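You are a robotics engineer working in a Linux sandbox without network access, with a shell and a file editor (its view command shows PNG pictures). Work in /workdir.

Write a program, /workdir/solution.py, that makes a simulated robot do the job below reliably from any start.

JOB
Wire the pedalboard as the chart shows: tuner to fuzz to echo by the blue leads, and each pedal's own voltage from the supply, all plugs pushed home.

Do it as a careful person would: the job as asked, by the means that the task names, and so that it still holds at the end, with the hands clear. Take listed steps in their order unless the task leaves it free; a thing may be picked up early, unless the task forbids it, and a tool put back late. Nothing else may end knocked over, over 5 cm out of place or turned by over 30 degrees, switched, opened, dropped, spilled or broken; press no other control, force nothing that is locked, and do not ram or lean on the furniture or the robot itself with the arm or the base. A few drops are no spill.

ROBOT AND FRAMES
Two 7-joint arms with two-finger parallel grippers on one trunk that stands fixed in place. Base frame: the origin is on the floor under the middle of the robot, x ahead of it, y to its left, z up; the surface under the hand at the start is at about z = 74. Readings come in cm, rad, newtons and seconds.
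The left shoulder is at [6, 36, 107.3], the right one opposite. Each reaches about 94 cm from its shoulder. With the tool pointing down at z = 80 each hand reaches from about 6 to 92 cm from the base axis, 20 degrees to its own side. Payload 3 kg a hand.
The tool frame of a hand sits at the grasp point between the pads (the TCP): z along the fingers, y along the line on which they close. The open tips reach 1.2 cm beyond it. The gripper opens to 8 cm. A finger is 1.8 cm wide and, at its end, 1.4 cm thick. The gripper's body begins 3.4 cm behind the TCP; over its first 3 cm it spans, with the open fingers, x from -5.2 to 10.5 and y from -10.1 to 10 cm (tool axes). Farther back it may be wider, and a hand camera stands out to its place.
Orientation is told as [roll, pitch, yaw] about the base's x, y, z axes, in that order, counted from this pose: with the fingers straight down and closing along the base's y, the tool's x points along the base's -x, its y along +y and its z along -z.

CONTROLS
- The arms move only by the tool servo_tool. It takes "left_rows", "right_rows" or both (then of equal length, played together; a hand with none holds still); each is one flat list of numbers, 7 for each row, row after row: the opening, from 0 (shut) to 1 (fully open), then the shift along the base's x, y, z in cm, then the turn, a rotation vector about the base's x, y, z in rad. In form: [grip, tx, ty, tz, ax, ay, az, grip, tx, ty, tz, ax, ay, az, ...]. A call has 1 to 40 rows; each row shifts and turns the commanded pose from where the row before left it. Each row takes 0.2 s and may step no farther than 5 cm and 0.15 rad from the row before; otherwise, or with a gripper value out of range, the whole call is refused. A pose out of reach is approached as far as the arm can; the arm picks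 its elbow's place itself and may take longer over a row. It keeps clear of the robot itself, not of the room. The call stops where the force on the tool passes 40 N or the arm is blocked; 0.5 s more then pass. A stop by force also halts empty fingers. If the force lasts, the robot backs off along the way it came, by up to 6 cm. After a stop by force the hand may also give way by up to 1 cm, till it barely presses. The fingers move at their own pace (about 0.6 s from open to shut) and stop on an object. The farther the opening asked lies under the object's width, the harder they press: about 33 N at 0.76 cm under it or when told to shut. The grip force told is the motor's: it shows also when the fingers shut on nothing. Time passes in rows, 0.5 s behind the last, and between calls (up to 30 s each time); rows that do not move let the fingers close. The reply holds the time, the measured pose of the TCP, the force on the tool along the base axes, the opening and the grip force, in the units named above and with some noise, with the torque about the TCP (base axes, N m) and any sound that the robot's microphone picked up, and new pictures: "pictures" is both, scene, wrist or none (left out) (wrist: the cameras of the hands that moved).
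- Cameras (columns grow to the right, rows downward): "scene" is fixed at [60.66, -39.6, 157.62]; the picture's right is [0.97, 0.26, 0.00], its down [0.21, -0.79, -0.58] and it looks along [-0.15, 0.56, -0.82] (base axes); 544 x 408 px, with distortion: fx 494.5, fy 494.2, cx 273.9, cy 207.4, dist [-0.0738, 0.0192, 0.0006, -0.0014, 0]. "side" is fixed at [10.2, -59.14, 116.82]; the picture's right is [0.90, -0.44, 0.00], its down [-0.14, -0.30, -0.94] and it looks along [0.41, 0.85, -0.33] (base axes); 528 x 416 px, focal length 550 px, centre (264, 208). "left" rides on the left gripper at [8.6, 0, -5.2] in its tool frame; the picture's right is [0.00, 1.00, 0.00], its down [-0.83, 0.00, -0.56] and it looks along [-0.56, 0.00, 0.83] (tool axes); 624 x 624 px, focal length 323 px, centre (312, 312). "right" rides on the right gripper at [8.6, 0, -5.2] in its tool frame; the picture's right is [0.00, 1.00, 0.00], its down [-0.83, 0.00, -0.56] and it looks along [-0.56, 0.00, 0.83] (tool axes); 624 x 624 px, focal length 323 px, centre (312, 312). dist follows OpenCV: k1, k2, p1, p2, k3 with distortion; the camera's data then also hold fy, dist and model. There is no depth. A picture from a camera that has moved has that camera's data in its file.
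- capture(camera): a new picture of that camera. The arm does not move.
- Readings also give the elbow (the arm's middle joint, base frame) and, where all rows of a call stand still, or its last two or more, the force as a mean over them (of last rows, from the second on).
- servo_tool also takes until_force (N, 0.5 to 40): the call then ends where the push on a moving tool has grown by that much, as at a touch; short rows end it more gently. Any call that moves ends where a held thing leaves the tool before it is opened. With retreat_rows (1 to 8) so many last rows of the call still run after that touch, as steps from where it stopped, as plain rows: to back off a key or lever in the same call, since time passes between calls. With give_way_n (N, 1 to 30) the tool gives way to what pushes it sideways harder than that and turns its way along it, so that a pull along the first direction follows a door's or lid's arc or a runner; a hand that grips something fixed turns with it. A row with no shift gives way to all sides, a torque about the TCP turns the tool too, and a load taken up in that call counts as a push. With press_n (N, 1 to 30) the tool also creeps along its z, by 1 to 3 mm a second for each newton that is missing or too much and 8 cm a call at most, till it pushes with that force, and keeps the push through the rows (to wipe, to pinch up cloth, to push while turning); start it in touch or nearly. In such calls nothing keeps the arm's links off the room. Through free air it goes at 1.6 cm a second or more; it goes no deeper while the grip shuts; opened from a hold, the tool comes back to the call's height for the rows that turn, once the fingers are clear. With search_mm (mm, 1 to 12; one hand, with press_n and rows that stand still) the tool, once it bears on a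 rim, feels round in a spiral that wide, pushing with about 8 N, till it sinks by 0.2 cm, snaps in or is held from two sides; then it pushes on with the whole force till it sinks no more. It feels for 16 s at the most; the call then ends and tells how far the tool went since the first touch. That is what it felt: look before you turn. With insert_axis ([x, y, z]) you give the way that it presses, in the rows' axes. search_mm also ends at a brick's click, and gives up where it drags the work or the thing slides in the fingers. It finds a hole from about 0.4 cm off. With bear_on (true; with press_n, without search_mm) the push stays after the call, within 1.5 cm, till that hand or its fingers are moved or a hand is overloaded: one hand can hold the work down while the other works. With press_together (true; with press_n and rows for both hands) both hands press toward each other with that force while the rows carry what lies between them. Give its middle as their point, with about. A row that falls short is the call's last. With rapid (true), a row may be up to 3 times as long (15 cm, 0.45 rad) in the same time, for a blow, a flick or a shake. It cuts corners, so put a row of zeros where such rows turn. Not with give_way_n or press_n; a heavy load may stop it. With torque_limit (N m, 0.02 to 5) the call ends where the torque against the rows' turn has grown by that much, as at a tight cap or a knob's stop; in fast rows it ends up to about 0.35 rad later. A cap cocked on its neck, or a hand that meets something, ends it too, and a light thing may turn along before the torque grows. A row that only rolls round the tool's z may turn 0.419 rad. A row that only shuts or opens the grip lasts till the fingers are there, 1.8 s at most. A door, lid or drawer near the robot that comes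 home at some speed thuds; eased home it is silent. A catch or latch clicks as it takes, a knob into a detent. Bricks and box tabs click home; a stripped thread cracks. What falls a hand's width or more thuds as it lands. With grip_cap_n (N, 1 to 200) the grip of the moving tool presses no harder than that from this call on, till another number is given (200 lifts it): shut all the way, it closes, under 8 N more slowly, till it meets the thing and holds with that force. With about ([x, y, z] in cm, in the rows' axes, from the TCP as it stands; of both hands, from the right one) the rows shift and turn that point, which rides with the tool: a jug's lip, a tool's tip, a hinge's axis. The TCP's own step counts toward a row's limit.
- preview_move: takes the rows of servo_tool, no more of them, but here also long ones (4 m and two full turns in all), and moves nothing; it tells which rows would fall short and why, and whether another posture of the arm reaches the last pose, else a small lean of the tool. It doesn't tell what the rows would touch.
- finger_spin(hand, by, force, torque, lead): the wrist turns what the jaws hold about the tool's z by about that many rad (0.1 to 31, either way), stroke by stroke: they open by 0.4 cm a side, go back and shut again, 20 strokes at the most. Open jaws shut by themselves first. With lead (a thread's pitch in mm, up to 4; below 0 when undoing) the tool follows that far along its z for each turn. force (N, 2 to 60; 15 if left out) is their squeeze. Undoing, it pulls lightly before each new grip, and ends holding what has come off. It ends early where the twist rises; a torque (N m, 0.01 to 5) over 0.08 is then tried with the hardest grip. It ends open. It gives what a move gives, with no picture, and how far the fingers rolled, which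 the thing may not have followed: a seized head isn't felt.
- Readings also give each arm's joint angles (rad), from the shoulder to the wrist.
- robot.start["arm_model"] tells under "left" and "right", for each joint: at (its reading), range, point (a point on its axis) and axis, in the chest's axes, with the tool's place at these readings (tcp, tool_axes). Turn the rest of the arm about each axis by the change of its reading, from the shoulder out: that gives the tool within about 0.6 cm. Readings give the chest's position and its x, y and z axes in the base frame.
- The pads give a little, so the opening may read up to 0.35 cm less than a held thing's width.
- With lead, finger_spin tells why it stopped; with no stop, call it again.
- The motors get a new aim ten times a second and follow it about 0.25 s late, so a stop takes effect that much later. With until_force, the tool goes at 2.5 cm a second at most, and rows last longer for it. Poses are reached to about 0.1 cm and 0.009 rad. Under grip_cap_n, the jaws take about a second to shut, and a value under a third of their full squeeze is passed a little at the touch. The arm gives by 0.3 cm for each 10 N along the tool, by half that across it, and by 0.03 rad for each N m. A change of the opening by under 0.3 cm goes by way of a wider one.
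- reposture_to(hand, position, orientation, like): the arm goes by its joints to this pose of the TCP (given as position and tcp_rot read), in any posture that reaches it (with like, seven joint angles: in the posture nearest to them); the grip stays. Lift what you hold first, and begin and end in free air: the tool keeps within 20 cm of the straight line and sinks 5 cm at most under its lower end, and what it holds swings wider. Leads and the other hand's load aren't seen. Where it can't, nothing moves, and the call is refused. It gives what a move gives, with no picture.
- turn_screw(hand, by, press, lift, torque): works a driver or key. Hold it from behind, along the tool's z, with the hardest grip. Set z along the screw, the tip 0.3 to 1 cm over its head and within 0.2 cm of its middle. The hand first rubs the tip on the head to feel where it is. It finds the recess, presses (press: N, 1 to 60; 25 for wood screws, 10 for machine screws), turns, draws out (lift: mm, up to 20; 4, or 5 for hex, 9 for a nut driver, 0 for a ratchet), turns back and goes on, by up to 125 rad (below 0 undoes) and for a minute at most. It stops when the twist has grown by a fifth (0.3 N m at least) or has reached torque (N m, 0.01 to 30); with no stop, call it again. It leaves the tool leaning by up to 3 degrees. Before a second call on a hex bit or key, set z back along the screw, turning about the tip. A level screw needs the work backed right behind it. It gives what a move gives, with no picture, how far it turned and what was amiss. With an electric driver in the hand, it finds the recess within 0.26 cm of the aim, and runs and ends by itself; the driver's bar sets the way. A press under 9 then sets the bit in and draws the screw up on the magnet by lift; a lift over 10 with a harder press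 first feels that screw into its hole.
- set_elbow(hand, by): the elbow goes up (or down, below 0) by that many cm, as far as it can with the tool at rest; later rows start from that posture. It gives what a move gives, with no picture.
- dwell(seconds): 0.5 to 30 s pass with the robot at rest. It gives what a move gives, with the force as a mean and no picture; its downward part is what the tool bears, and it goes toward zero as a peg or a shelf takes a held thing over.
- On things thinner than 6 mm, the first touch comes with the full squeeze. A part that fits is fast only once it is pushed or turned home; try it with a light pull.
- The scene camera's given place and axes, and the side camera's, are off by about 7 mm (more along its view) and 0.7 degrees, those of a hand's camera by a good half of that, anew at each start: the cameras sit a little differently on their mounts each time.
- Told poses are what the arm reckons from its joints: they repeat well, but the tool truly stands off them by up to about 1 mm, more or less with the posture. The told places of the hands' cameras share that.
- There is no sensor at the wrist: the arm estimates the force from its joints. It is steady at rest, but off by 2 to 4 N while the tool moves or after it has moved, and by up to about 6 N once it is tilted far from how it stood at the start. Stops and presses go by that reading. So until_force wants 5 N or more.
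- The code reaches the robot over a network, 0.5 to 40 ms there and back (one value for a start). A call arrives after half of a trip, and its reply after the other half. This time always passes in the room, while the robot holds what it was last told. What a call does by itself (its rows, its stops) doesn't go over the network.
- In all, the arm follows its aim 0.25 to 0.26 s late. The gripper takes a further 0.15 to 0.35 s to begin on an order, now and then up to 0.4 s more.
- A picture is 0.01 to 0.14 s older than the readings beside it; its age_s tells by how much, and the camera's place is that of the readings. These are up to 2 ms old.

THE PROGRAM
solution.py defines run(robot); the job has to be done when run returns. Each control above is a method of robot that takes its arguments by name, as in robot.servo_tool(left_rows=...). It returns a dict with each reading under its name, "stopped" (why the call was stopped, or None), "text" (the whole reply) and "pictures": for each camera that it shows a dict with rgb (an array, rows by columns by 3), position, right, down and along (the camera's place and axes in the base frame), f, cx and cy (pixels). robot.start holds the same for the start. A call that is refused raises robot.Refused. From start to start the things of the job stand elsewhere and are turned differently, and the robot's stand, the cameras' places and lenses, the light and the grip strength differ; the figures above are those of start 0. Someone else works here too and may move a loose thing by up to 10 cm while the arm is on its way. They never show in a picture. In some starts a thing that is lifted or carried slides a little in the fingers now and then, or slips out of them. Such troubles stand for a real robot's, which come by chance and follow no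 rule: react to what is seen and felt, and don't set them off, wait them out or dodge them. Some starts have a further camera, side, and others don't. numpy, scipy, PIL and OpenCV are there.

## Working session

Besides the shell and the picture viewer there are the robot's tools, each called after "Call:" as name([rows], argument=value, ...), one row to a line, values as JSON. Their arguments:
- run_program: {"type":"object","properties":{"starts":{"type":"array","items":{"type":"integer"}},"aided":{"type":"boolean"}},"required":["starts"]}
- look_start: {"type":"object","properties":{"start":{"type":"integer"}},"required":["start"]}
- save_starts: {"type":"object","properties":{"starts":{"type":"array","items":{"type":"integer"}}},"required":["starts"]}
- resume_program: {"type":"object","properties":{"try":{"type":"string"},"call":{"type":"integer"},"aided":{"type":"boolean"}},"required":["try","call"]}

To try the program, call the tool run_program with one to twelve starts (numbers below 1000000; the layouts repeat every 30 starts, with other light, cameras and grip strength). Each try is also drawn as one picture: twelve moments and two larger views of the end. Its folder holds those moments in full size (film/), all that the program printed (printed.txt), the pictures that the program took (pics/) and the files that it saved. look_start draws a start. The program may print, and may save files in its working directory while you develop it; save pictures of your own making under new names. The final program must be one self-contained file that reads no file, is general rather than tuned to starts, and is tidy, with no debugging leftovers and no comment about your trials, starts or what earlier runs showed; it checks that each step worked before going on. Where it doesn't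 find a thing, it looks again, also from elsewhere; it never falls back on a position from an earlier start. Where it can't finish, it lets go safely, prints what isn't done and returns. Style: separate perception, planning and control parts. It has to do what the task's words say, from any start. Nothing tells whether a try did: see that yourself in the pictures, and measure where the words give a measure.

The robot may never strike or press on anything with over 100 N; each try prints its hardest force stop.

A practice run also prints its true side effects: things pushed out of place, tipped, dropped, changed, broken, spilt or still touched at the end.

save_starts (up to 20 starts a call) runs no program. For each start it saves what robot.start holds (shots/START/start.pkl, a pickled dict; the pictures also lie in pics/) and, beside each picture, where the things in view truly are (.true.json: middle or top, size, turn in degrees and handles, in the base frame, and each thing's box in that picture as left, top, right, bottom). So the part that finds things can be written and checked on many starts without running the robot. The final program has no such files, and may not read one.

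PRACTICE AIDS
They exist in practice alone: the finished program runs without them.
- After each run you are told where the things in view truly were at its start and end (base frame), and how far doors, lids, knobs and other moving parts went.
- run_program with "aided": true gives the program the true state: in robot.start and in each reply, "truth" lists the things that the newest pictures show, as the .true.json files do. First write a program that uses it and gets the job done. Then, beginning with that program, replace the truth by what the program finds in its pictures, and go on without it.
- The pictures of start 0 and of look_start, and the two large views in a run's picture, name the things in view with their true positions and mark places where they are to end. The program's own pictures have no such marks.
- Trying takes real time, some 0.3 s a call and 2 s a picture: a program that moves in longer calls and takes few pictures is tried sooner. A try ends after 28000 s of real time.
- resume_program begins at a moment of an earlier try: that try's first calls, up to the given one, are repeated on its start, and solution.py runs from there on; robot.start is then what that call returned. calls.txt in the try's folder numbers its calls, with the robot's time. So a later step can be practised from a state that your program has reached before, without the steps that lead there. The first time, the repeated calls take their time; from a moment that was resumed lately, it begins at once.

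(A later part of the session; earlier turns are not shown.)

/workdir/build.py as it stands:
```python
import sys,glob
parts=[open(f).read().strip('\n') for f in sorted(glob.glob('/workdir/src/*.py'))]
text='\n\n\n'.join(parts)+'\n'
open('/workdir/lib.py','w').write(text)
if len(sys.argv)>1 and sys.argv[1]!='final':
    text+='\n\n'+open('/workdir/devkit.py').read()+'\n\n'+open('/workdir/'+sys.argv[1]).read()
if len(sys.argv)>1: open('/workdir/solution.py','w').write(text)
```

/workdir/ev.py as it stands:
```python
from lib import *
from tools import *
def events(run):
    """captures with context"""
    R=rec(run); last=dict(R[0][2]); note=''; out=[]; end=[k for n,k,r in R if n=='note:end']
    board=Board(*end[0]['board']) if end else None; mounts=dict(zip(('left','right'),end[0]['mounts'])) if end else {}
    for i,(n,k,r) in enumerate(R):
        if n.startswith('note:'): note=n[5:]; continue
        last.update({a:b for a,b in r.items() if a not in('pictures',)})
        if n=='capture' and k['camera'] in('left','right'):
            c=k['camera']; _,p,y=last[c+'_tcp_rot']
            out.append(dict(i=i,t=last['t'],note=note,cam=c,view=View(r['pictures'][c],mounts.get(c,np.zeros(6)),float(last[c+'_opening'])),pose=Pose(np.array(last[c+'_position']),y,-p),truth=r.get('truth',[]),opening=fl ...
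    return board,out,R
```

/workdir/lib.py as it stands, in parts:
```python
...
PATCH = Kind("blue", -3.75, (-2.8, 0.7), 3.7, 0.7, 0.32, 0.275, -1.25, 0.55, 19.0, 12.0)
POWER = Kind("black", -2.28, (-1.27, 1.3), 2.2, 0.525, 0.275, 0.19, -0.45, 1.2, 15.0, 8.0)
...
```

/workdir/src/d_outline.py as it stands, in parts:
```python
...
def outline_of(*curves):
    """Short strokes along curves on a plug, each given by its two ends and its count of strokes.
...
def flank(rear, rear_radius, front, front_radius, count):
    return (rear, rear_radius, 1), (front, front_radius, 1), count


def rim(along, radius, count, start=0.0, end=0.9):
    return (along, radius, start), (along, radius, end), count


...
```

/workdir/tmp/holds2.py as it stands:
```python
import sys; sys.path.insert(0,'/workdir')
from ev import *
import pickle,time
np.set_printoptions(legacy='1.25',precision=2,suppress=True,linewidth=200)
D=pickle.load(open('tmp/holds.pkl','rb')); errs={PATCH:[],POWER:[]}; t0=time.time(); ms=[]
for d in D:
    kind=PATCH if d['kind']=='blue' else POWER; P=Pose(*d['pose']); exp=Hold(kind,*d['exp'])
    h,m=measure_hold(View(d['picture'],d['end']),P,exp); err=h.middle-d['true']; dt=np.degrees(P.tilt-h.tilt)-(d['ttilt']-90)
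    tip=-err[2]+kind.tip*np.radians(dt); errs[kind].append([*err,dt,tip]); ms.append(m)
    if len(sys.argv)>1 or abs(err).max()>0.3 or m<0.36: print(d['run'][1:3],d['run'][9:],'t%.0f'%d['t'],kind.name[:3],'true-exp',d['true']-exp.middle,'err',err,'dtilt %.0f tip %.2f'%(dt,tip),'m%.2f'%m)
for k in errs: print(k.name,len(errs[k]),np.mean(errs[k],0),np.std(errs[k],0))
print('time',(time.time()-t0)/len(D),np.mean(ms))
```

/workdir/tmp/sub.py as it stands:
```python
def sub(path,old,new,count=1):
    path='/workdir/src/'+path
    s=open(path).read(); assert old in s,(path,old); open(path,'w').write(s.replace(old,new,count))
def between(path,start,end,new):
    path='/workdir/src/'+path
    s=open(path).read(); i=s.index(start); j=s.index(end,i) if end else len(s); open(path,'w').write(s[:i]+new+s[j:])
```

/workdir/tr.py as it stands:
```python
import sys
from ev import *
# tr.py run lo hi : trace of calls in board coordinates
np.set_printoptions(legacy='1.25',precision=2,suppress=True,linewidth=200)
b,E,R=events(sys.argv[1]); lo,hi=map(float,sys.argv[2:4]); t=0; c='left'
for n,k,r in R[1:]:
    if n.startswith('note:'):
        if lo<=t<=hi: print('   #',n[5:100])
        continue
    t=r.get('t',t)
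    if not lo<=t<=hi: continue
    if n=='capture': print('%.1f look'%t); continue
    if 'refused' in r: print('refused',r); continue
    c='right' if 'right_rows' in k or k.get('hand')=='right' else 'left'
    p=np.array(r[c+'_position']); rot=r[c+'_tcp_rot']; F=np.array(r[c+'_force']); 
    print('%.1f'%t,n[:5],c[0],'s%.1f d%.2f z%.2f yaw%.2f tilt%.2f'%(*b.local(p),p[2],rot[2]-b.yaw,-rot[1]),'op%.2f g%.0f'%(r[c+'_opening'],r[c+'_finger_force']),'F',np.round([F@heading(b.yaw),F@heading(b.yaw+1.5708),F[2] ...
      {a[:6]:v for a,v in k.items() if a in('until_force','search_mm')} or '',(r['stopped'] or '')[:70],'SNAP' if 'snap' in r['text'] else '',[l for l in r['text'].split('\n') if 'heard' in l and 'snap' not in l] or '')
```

View /workdir/tmp/a.png

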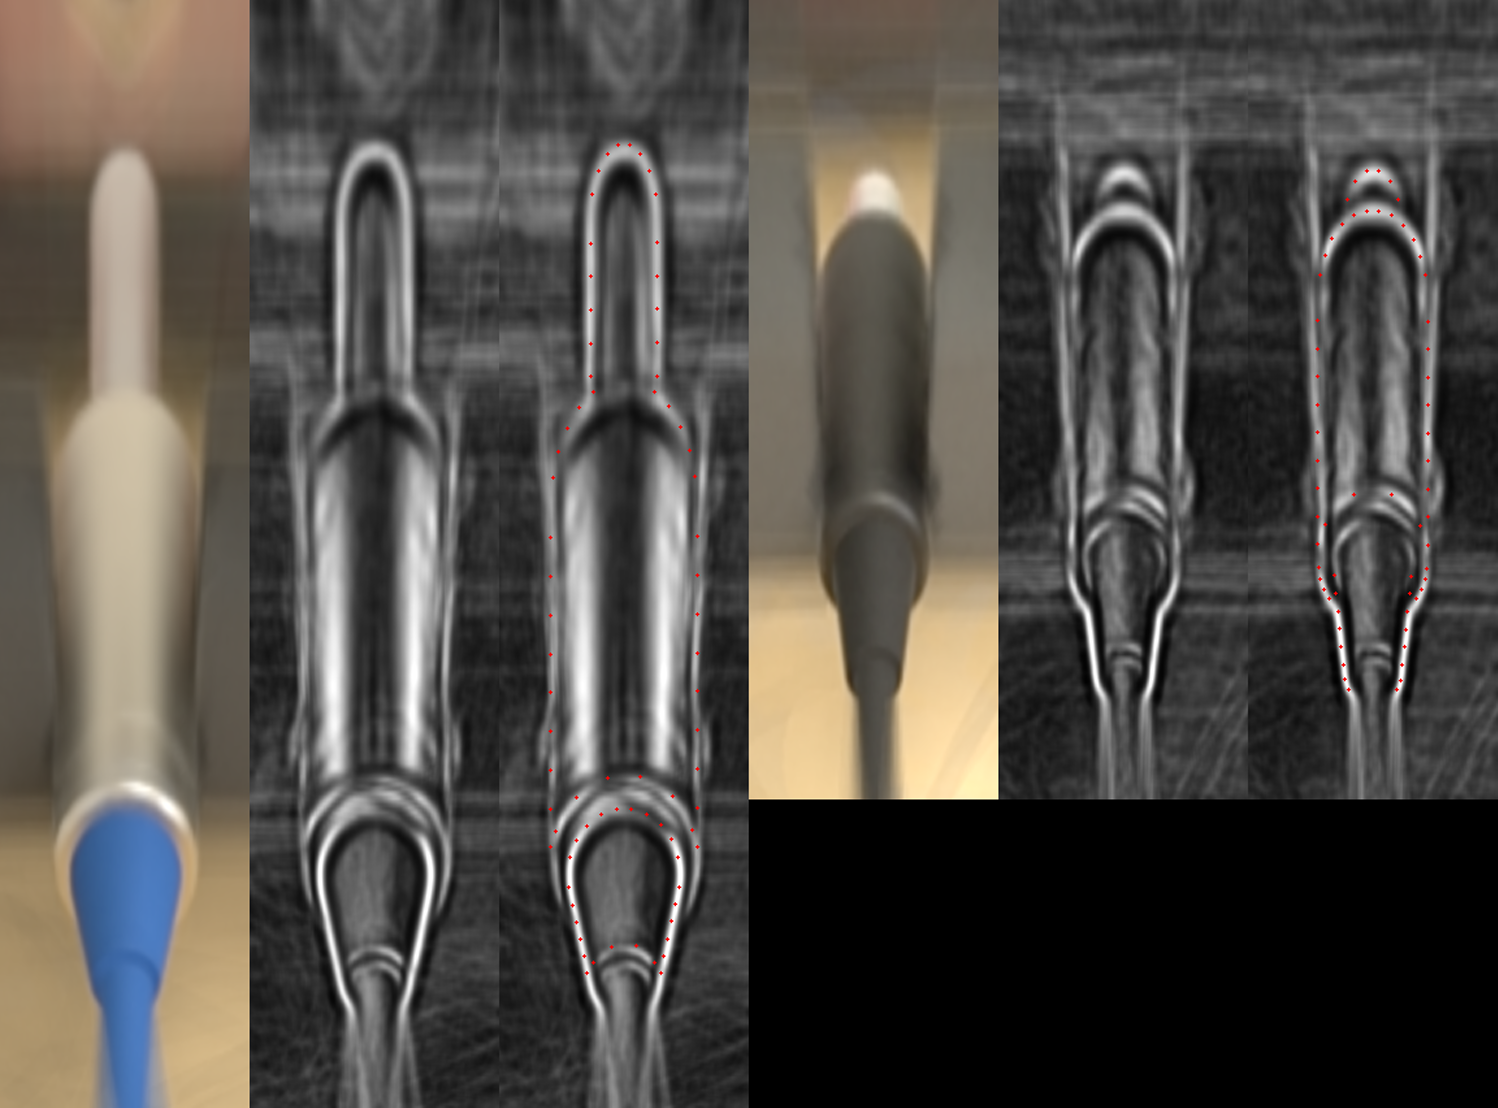

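```bash
cd /workdir && PYTHONPATH=tmp python - <<'E'
from sub import *
between('d_outline.py','OUTLINES = {','def edge_map','''OUTLINES = {
    PATCH: outline_of(flank(-3.75, 0.335, -2.8, 0.545, 8), flank(1.9, 0.32, 3.5, 0.32, 6),
                      rim(-3.75, 0.335, 2), rim(-3.75, 0.335, 2, start=1.0, end=1.4), rim(-2.8, 0.545, 7, end=1.05),
                      rim(-2.72, 0.7, 3, start=0.6, end=1.3), rim(0.63, 0.7, 5, start=0.2), rim(3.55, 0.32, 4)),
    POWER: outline_of(flank(-2.28, 0.278, -1.27, 0.375, 6), flank(-1.2, 0.525, 1.2, 0.525, 4),
                      rim(-1.22, 0.525, 5, start=1.0, end=1.5), rim(-1.22, 0.525, 2),
                      rim(-2.28, 0.278, 2, start=1.05, end=1.5), rim(1.25, 0.525, 6), rim(2.08, 0.265, 3)),
}


''')
E
python build.py; python tmp/holds2.py
```

```text
15 2 t132 bla true-exp [-0.19 -0.03 -0.03] err [-0.3   0.04  0.15] dtilt 3 tip -0.05 m0.45
15 2 t270 bla true-exp [ 0.23 -0.03 -0.17] err [-0.13  0.09  0.01] dtilt 1 tip 0.04 m0.32
15 9 t131 bla true-exp [-0.17 -0.03 -0.04] err [-0.31  0.03  0.12] dtilt 3 tip 0.01 m0.45
15 9 t152 bla true-exp [-0.16  0.01 -0.21] err [-0.33 -0.    0.18] dtilt 3 tip -0.04 m0.52
15 9 t306 bla true-exp [-0.15 -0.03 -0.31] err [-0.34  0.01  0.22] dtilt 4 tip -0.07 m0.46
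16 0 t201 bla true-exp [ 0.24  0.   -0.07] err [-0.31  0.09  0.08] dtilt 4 tip 0.07 m0.47
16 1 t66 blu true-exp [ 0.14 -0.02 -0.44] err [-0.73 -0.    0.19] dtilt -0 tip -0.21 m0.44
16 1 t67 blu true-exp [ 0.14  0.01 -0.33] err [-0.74 -0.03  0.14] dtilt -0 tip -0.15 m0.43
16 3 t46 bla true-exp [ 0.17 -0.1   0.03] err [-0.43  0.14  0.16] dtilt 3 tip -0.03 m0.53
16 3 t73 bla true-exp [-1.35 -0.13 -0.23] err [-0.48  0.15  0.07] dtilt 2 tip 0.00 m0.37
16 4 t183 bla true-exp [-1.04 -0.02 -0.09] err [-0.08  0.04 -0.11] dtilt 3 tip 0.23 m0.35
16 5 t72 bla true-exp [-0.49  0.11 -0.31] err [-0.24 -0.18  0.09] dtilt 2 tip -0.01 m0.33
blue 41 [-0.07  0.01 -0.08 -0.17  0.07] [0.18 0.09 0.07 0.36 0.07]
black 33 [-0.1   0.03 -0.05  1.2   0.09] [0.17 0.07 0.13 1.41 0.09]
time 0.3953431393649127 0.49084102891760645
```

```bash
cd /workdir && python tr.py 016_start6 236 251 | cut -c1-330; echo; python tr.py 016_start6 362 376| cut -c1-200; echo; python tr.py 016_start5 144 162| cut -c1-200;  echo; python tr.py 016_start5 203 220| cut -c1-200; python - <<'E'
from ev import *
for run,lo,hi in (('016_start6',238,248),('016_start6',364,375),('016_start5',149,153),('016_start5',158,162)):
    b,E,R=events(run)
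    for n,k,r in R[1:]:
        if r and lo<r.get('t',0)<hi and 'until_force' in k: print(r['t'],r['stopped'],'|',[l for l in r['text'].split('\n') if not l.startswith(('left','right','t:','chest'))][1:])
E
```

```text
236.3 servo l s-8.6 d15.40 z79.99 yaw-0.66 tilt0.01 op4.18 g0 F [-1  1  1]    
239.6 servo l s-8.6 d15.19 z75.28 yaw-0.66 tilt0.00 op4.18 g0 F [1 0 0] {'until_': 8.0}   
241.3 servo l s-8.6 d15.20 z75.35 yaw-0.66 tilt-0.00 op0.97 g27 F [0 2 0]    
245.3 servo l s-8.6 d15.03 z82.76 yaw-0.66 tilt-0.00 op0.97 g25 F [ 5 -1 -5] {'until_': 9.0} stopped in row 18 (left hand): the force on the tool changed by as muc  
247.0 servo l s-8.6 d15.45 z76.12 yaw-0.66 tilt0.00 op0.97 g26 F [0 1 0]    
248.2 servo l s-8.6 d15.44 z76.09 yaw-0.66 tilt0.00 op2.16 g0 F [1 1 0]    
   # Trouble: the lead is caught or has slipped out
249.9 servo l s-8.6 d15.48 z86.99 yaw-0.66 tilt0.00 op2.16 g0 F [1 2 0]    

362.8 servo l s-13.8 d9.01 z86.98 yaw-1.01 tilt-0.00 op3.55 g0 F [0 1 1]    
362.8 look
364.5 servo l s-9.7 d11.57 z80.03 yaw-1.02 tilt-0.00 op3.55 g0 F [0 0 0]    
368.0 servo l s-9.7 d11.56 z75.36 yaw-1.02 tilt-0.00 op3.55 g0 F [0 0 2] {'until_': 8.0}   
369.1 servo l s-9.6 d11.54 z75.36 yaw-1.02 tilt0.00 op0.99 g25 F [0 1 0]    
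372.0 servo l s-9.7 d11.37 z80.07 yaw-1.02 tilt0.00 op0.99 g26 F [ 2  0 -2] {'until_': 9.0} stopped in row 12 (left hand): the force on the tool changed by as muc  
373.9 servo l s-9.6 d11.71 z76.05 yaw-1.02 tilt0.00 op0.99 g26 F [0 1 1]    
375.3 servo l s-9.5 d11.71 z76.05 yaw-1.02 tilt0.00 op2.18 g0 F [0 0 2]    
   # Trouble: the lead is caught or has slipped out
   # end

144.8 servo l s3.2 d12.56 z86.96 yaw0.00 tilt-0.00 op1.25 g40 F [0 0 2]    
146.1 servo l s3.3 d12.51 z80.38 yaw-0.00 tilt-0.00 op1.25 g40 F [0 0 3]    
146.1 look
148.4 servo l s3.1 d5.61 z78.35 yaw-0.01 tilt0.01 op1.25 g40 F [2 0 2]    
152.1 servo l s3.2 d2.01 z78.18 yaw0.01 tilt0.00 op1.25 g40 F [1 0 0] {'until_': 19.0} stopped in row 16 (left hand): the force on the tool changed by as muc  
   #   push False 0.29
153.4 servo l s3.1 d2.01 z78.40 yaw0.01 tilt0.02 op2.24 g0 F [1 0 3]    
154.9 servo l s3.2 d2.04 z86.90 yaw0.01 tilt0.02 op2.24 g0 F [2 1 0]    
   # Pushing the plug in fuzz out home with the left hand.
155.7 servo l s3.2 d2.12 z87.08 yaw-0.00 tilt0.00 op2.24 g0 F [1 2 1]    
156.8 servo l s3.2 d2.13 z80.96 yaw-0.00 tilt-0.01 op2.24 g0 F [1 3 3]    
158.9 servo l s3.2 d2.04 z78.50 yaw-0.00 tilt0.00 op2.24 g0 F [1 1 2] {'until_': 8.0}   
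160.1 servo l s3.2 d2.06 z78.50 yaw-0.00 tilt0.00 op1.25 g40 F [2 0 1]    
161.4 servo l s3.2 d1.96 z78.48 yaw0.00 tilt-0.01 op1.26 g40 F [-1  1  2] {'until_': 19.0} stopped in row 4 (left hand): the force on the tool changed by as much  
   #   again False

203.4 servo l s15.6 d12.54 z80.36 yaw-0.00 tilt-0.00 op1.26 g40 F [1 0 3]    
203.4 look
205.7 servo l s15.6 d5.40 z78.46 yaw-0.00 tilt0.01 op1.26 g40 F [1 1 1]    
208.7 servo l s15.6 d2.53 z78.40 yaw-0.00 tilt0.00 op1.25 g40 F [3 2 0] {'until_': 19.0} stopped in row 12 (left hand): the force on the tool changed by as muc  
   #   push False 1.0
209.9 servo l s15.7 d2.60 z78.39 yaw-0.00 tilt0.01 op2.16 g0 F [0 1 2]    
211.4 servo l s15.6 d2.65 z87.02 yaw-0.00 tilt0.01 op2.16 g0 F [1 1 0]    
   # Pushing the plug in tuner out home with the left hand.
212.7 servo l s15.6 d2.79 z87.03 yaw-0.00 tilt0.00 op2.25 g0 F [2 0 2]    
213.8 servo l s15.6 d2.75 z81.06 yaw-0.00 tilt0.00 op2.25 g0 F [ 0 -1  0]    
216.0 servo l s15.6 d2.77 z78.42 yaw-0.00 tilt0.00 op2.25 g0 F [1 2 4] {'until_': 8.0}   
217.1 servo l s15.6 d2.78 z78.41 yaw-0.00 tilt-0.00 op1.25 g40 F [-1  1  2]    
219.0 servo l s15.6 d1.74 z78.40 yaw0.00 tilt-0.01 op1.26 g40 F [6 2 3] {'until_': 19.0} stopped in row 7 (left hand): the force on the tool changed by as much SNAP 
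   #   again True
239.6 None | []
245.3 stopped in row 18 (left hand): the force on the tool changed by as much as was asked; the commanded pose now lies on the row's line, as far along as the tool got | []
368.0 None | []
372.0 stopped in row 12 (left hand): the force on the tool changed by as much as was asked; the commanded pose now lies on the row's line, as far along as the tool got | []
152.1 stopped in row 16 (left hand): the force on the tool changed by as much as was asked; the commanded pose now lies on the row's line, as far along as the tool got | []
158.9 None | []
161.4 stopped in row 4 (left hand): the force on the tool changed by as much as was asked; the commanded pose now lies on the row's line, as far along as the tool got | []
```

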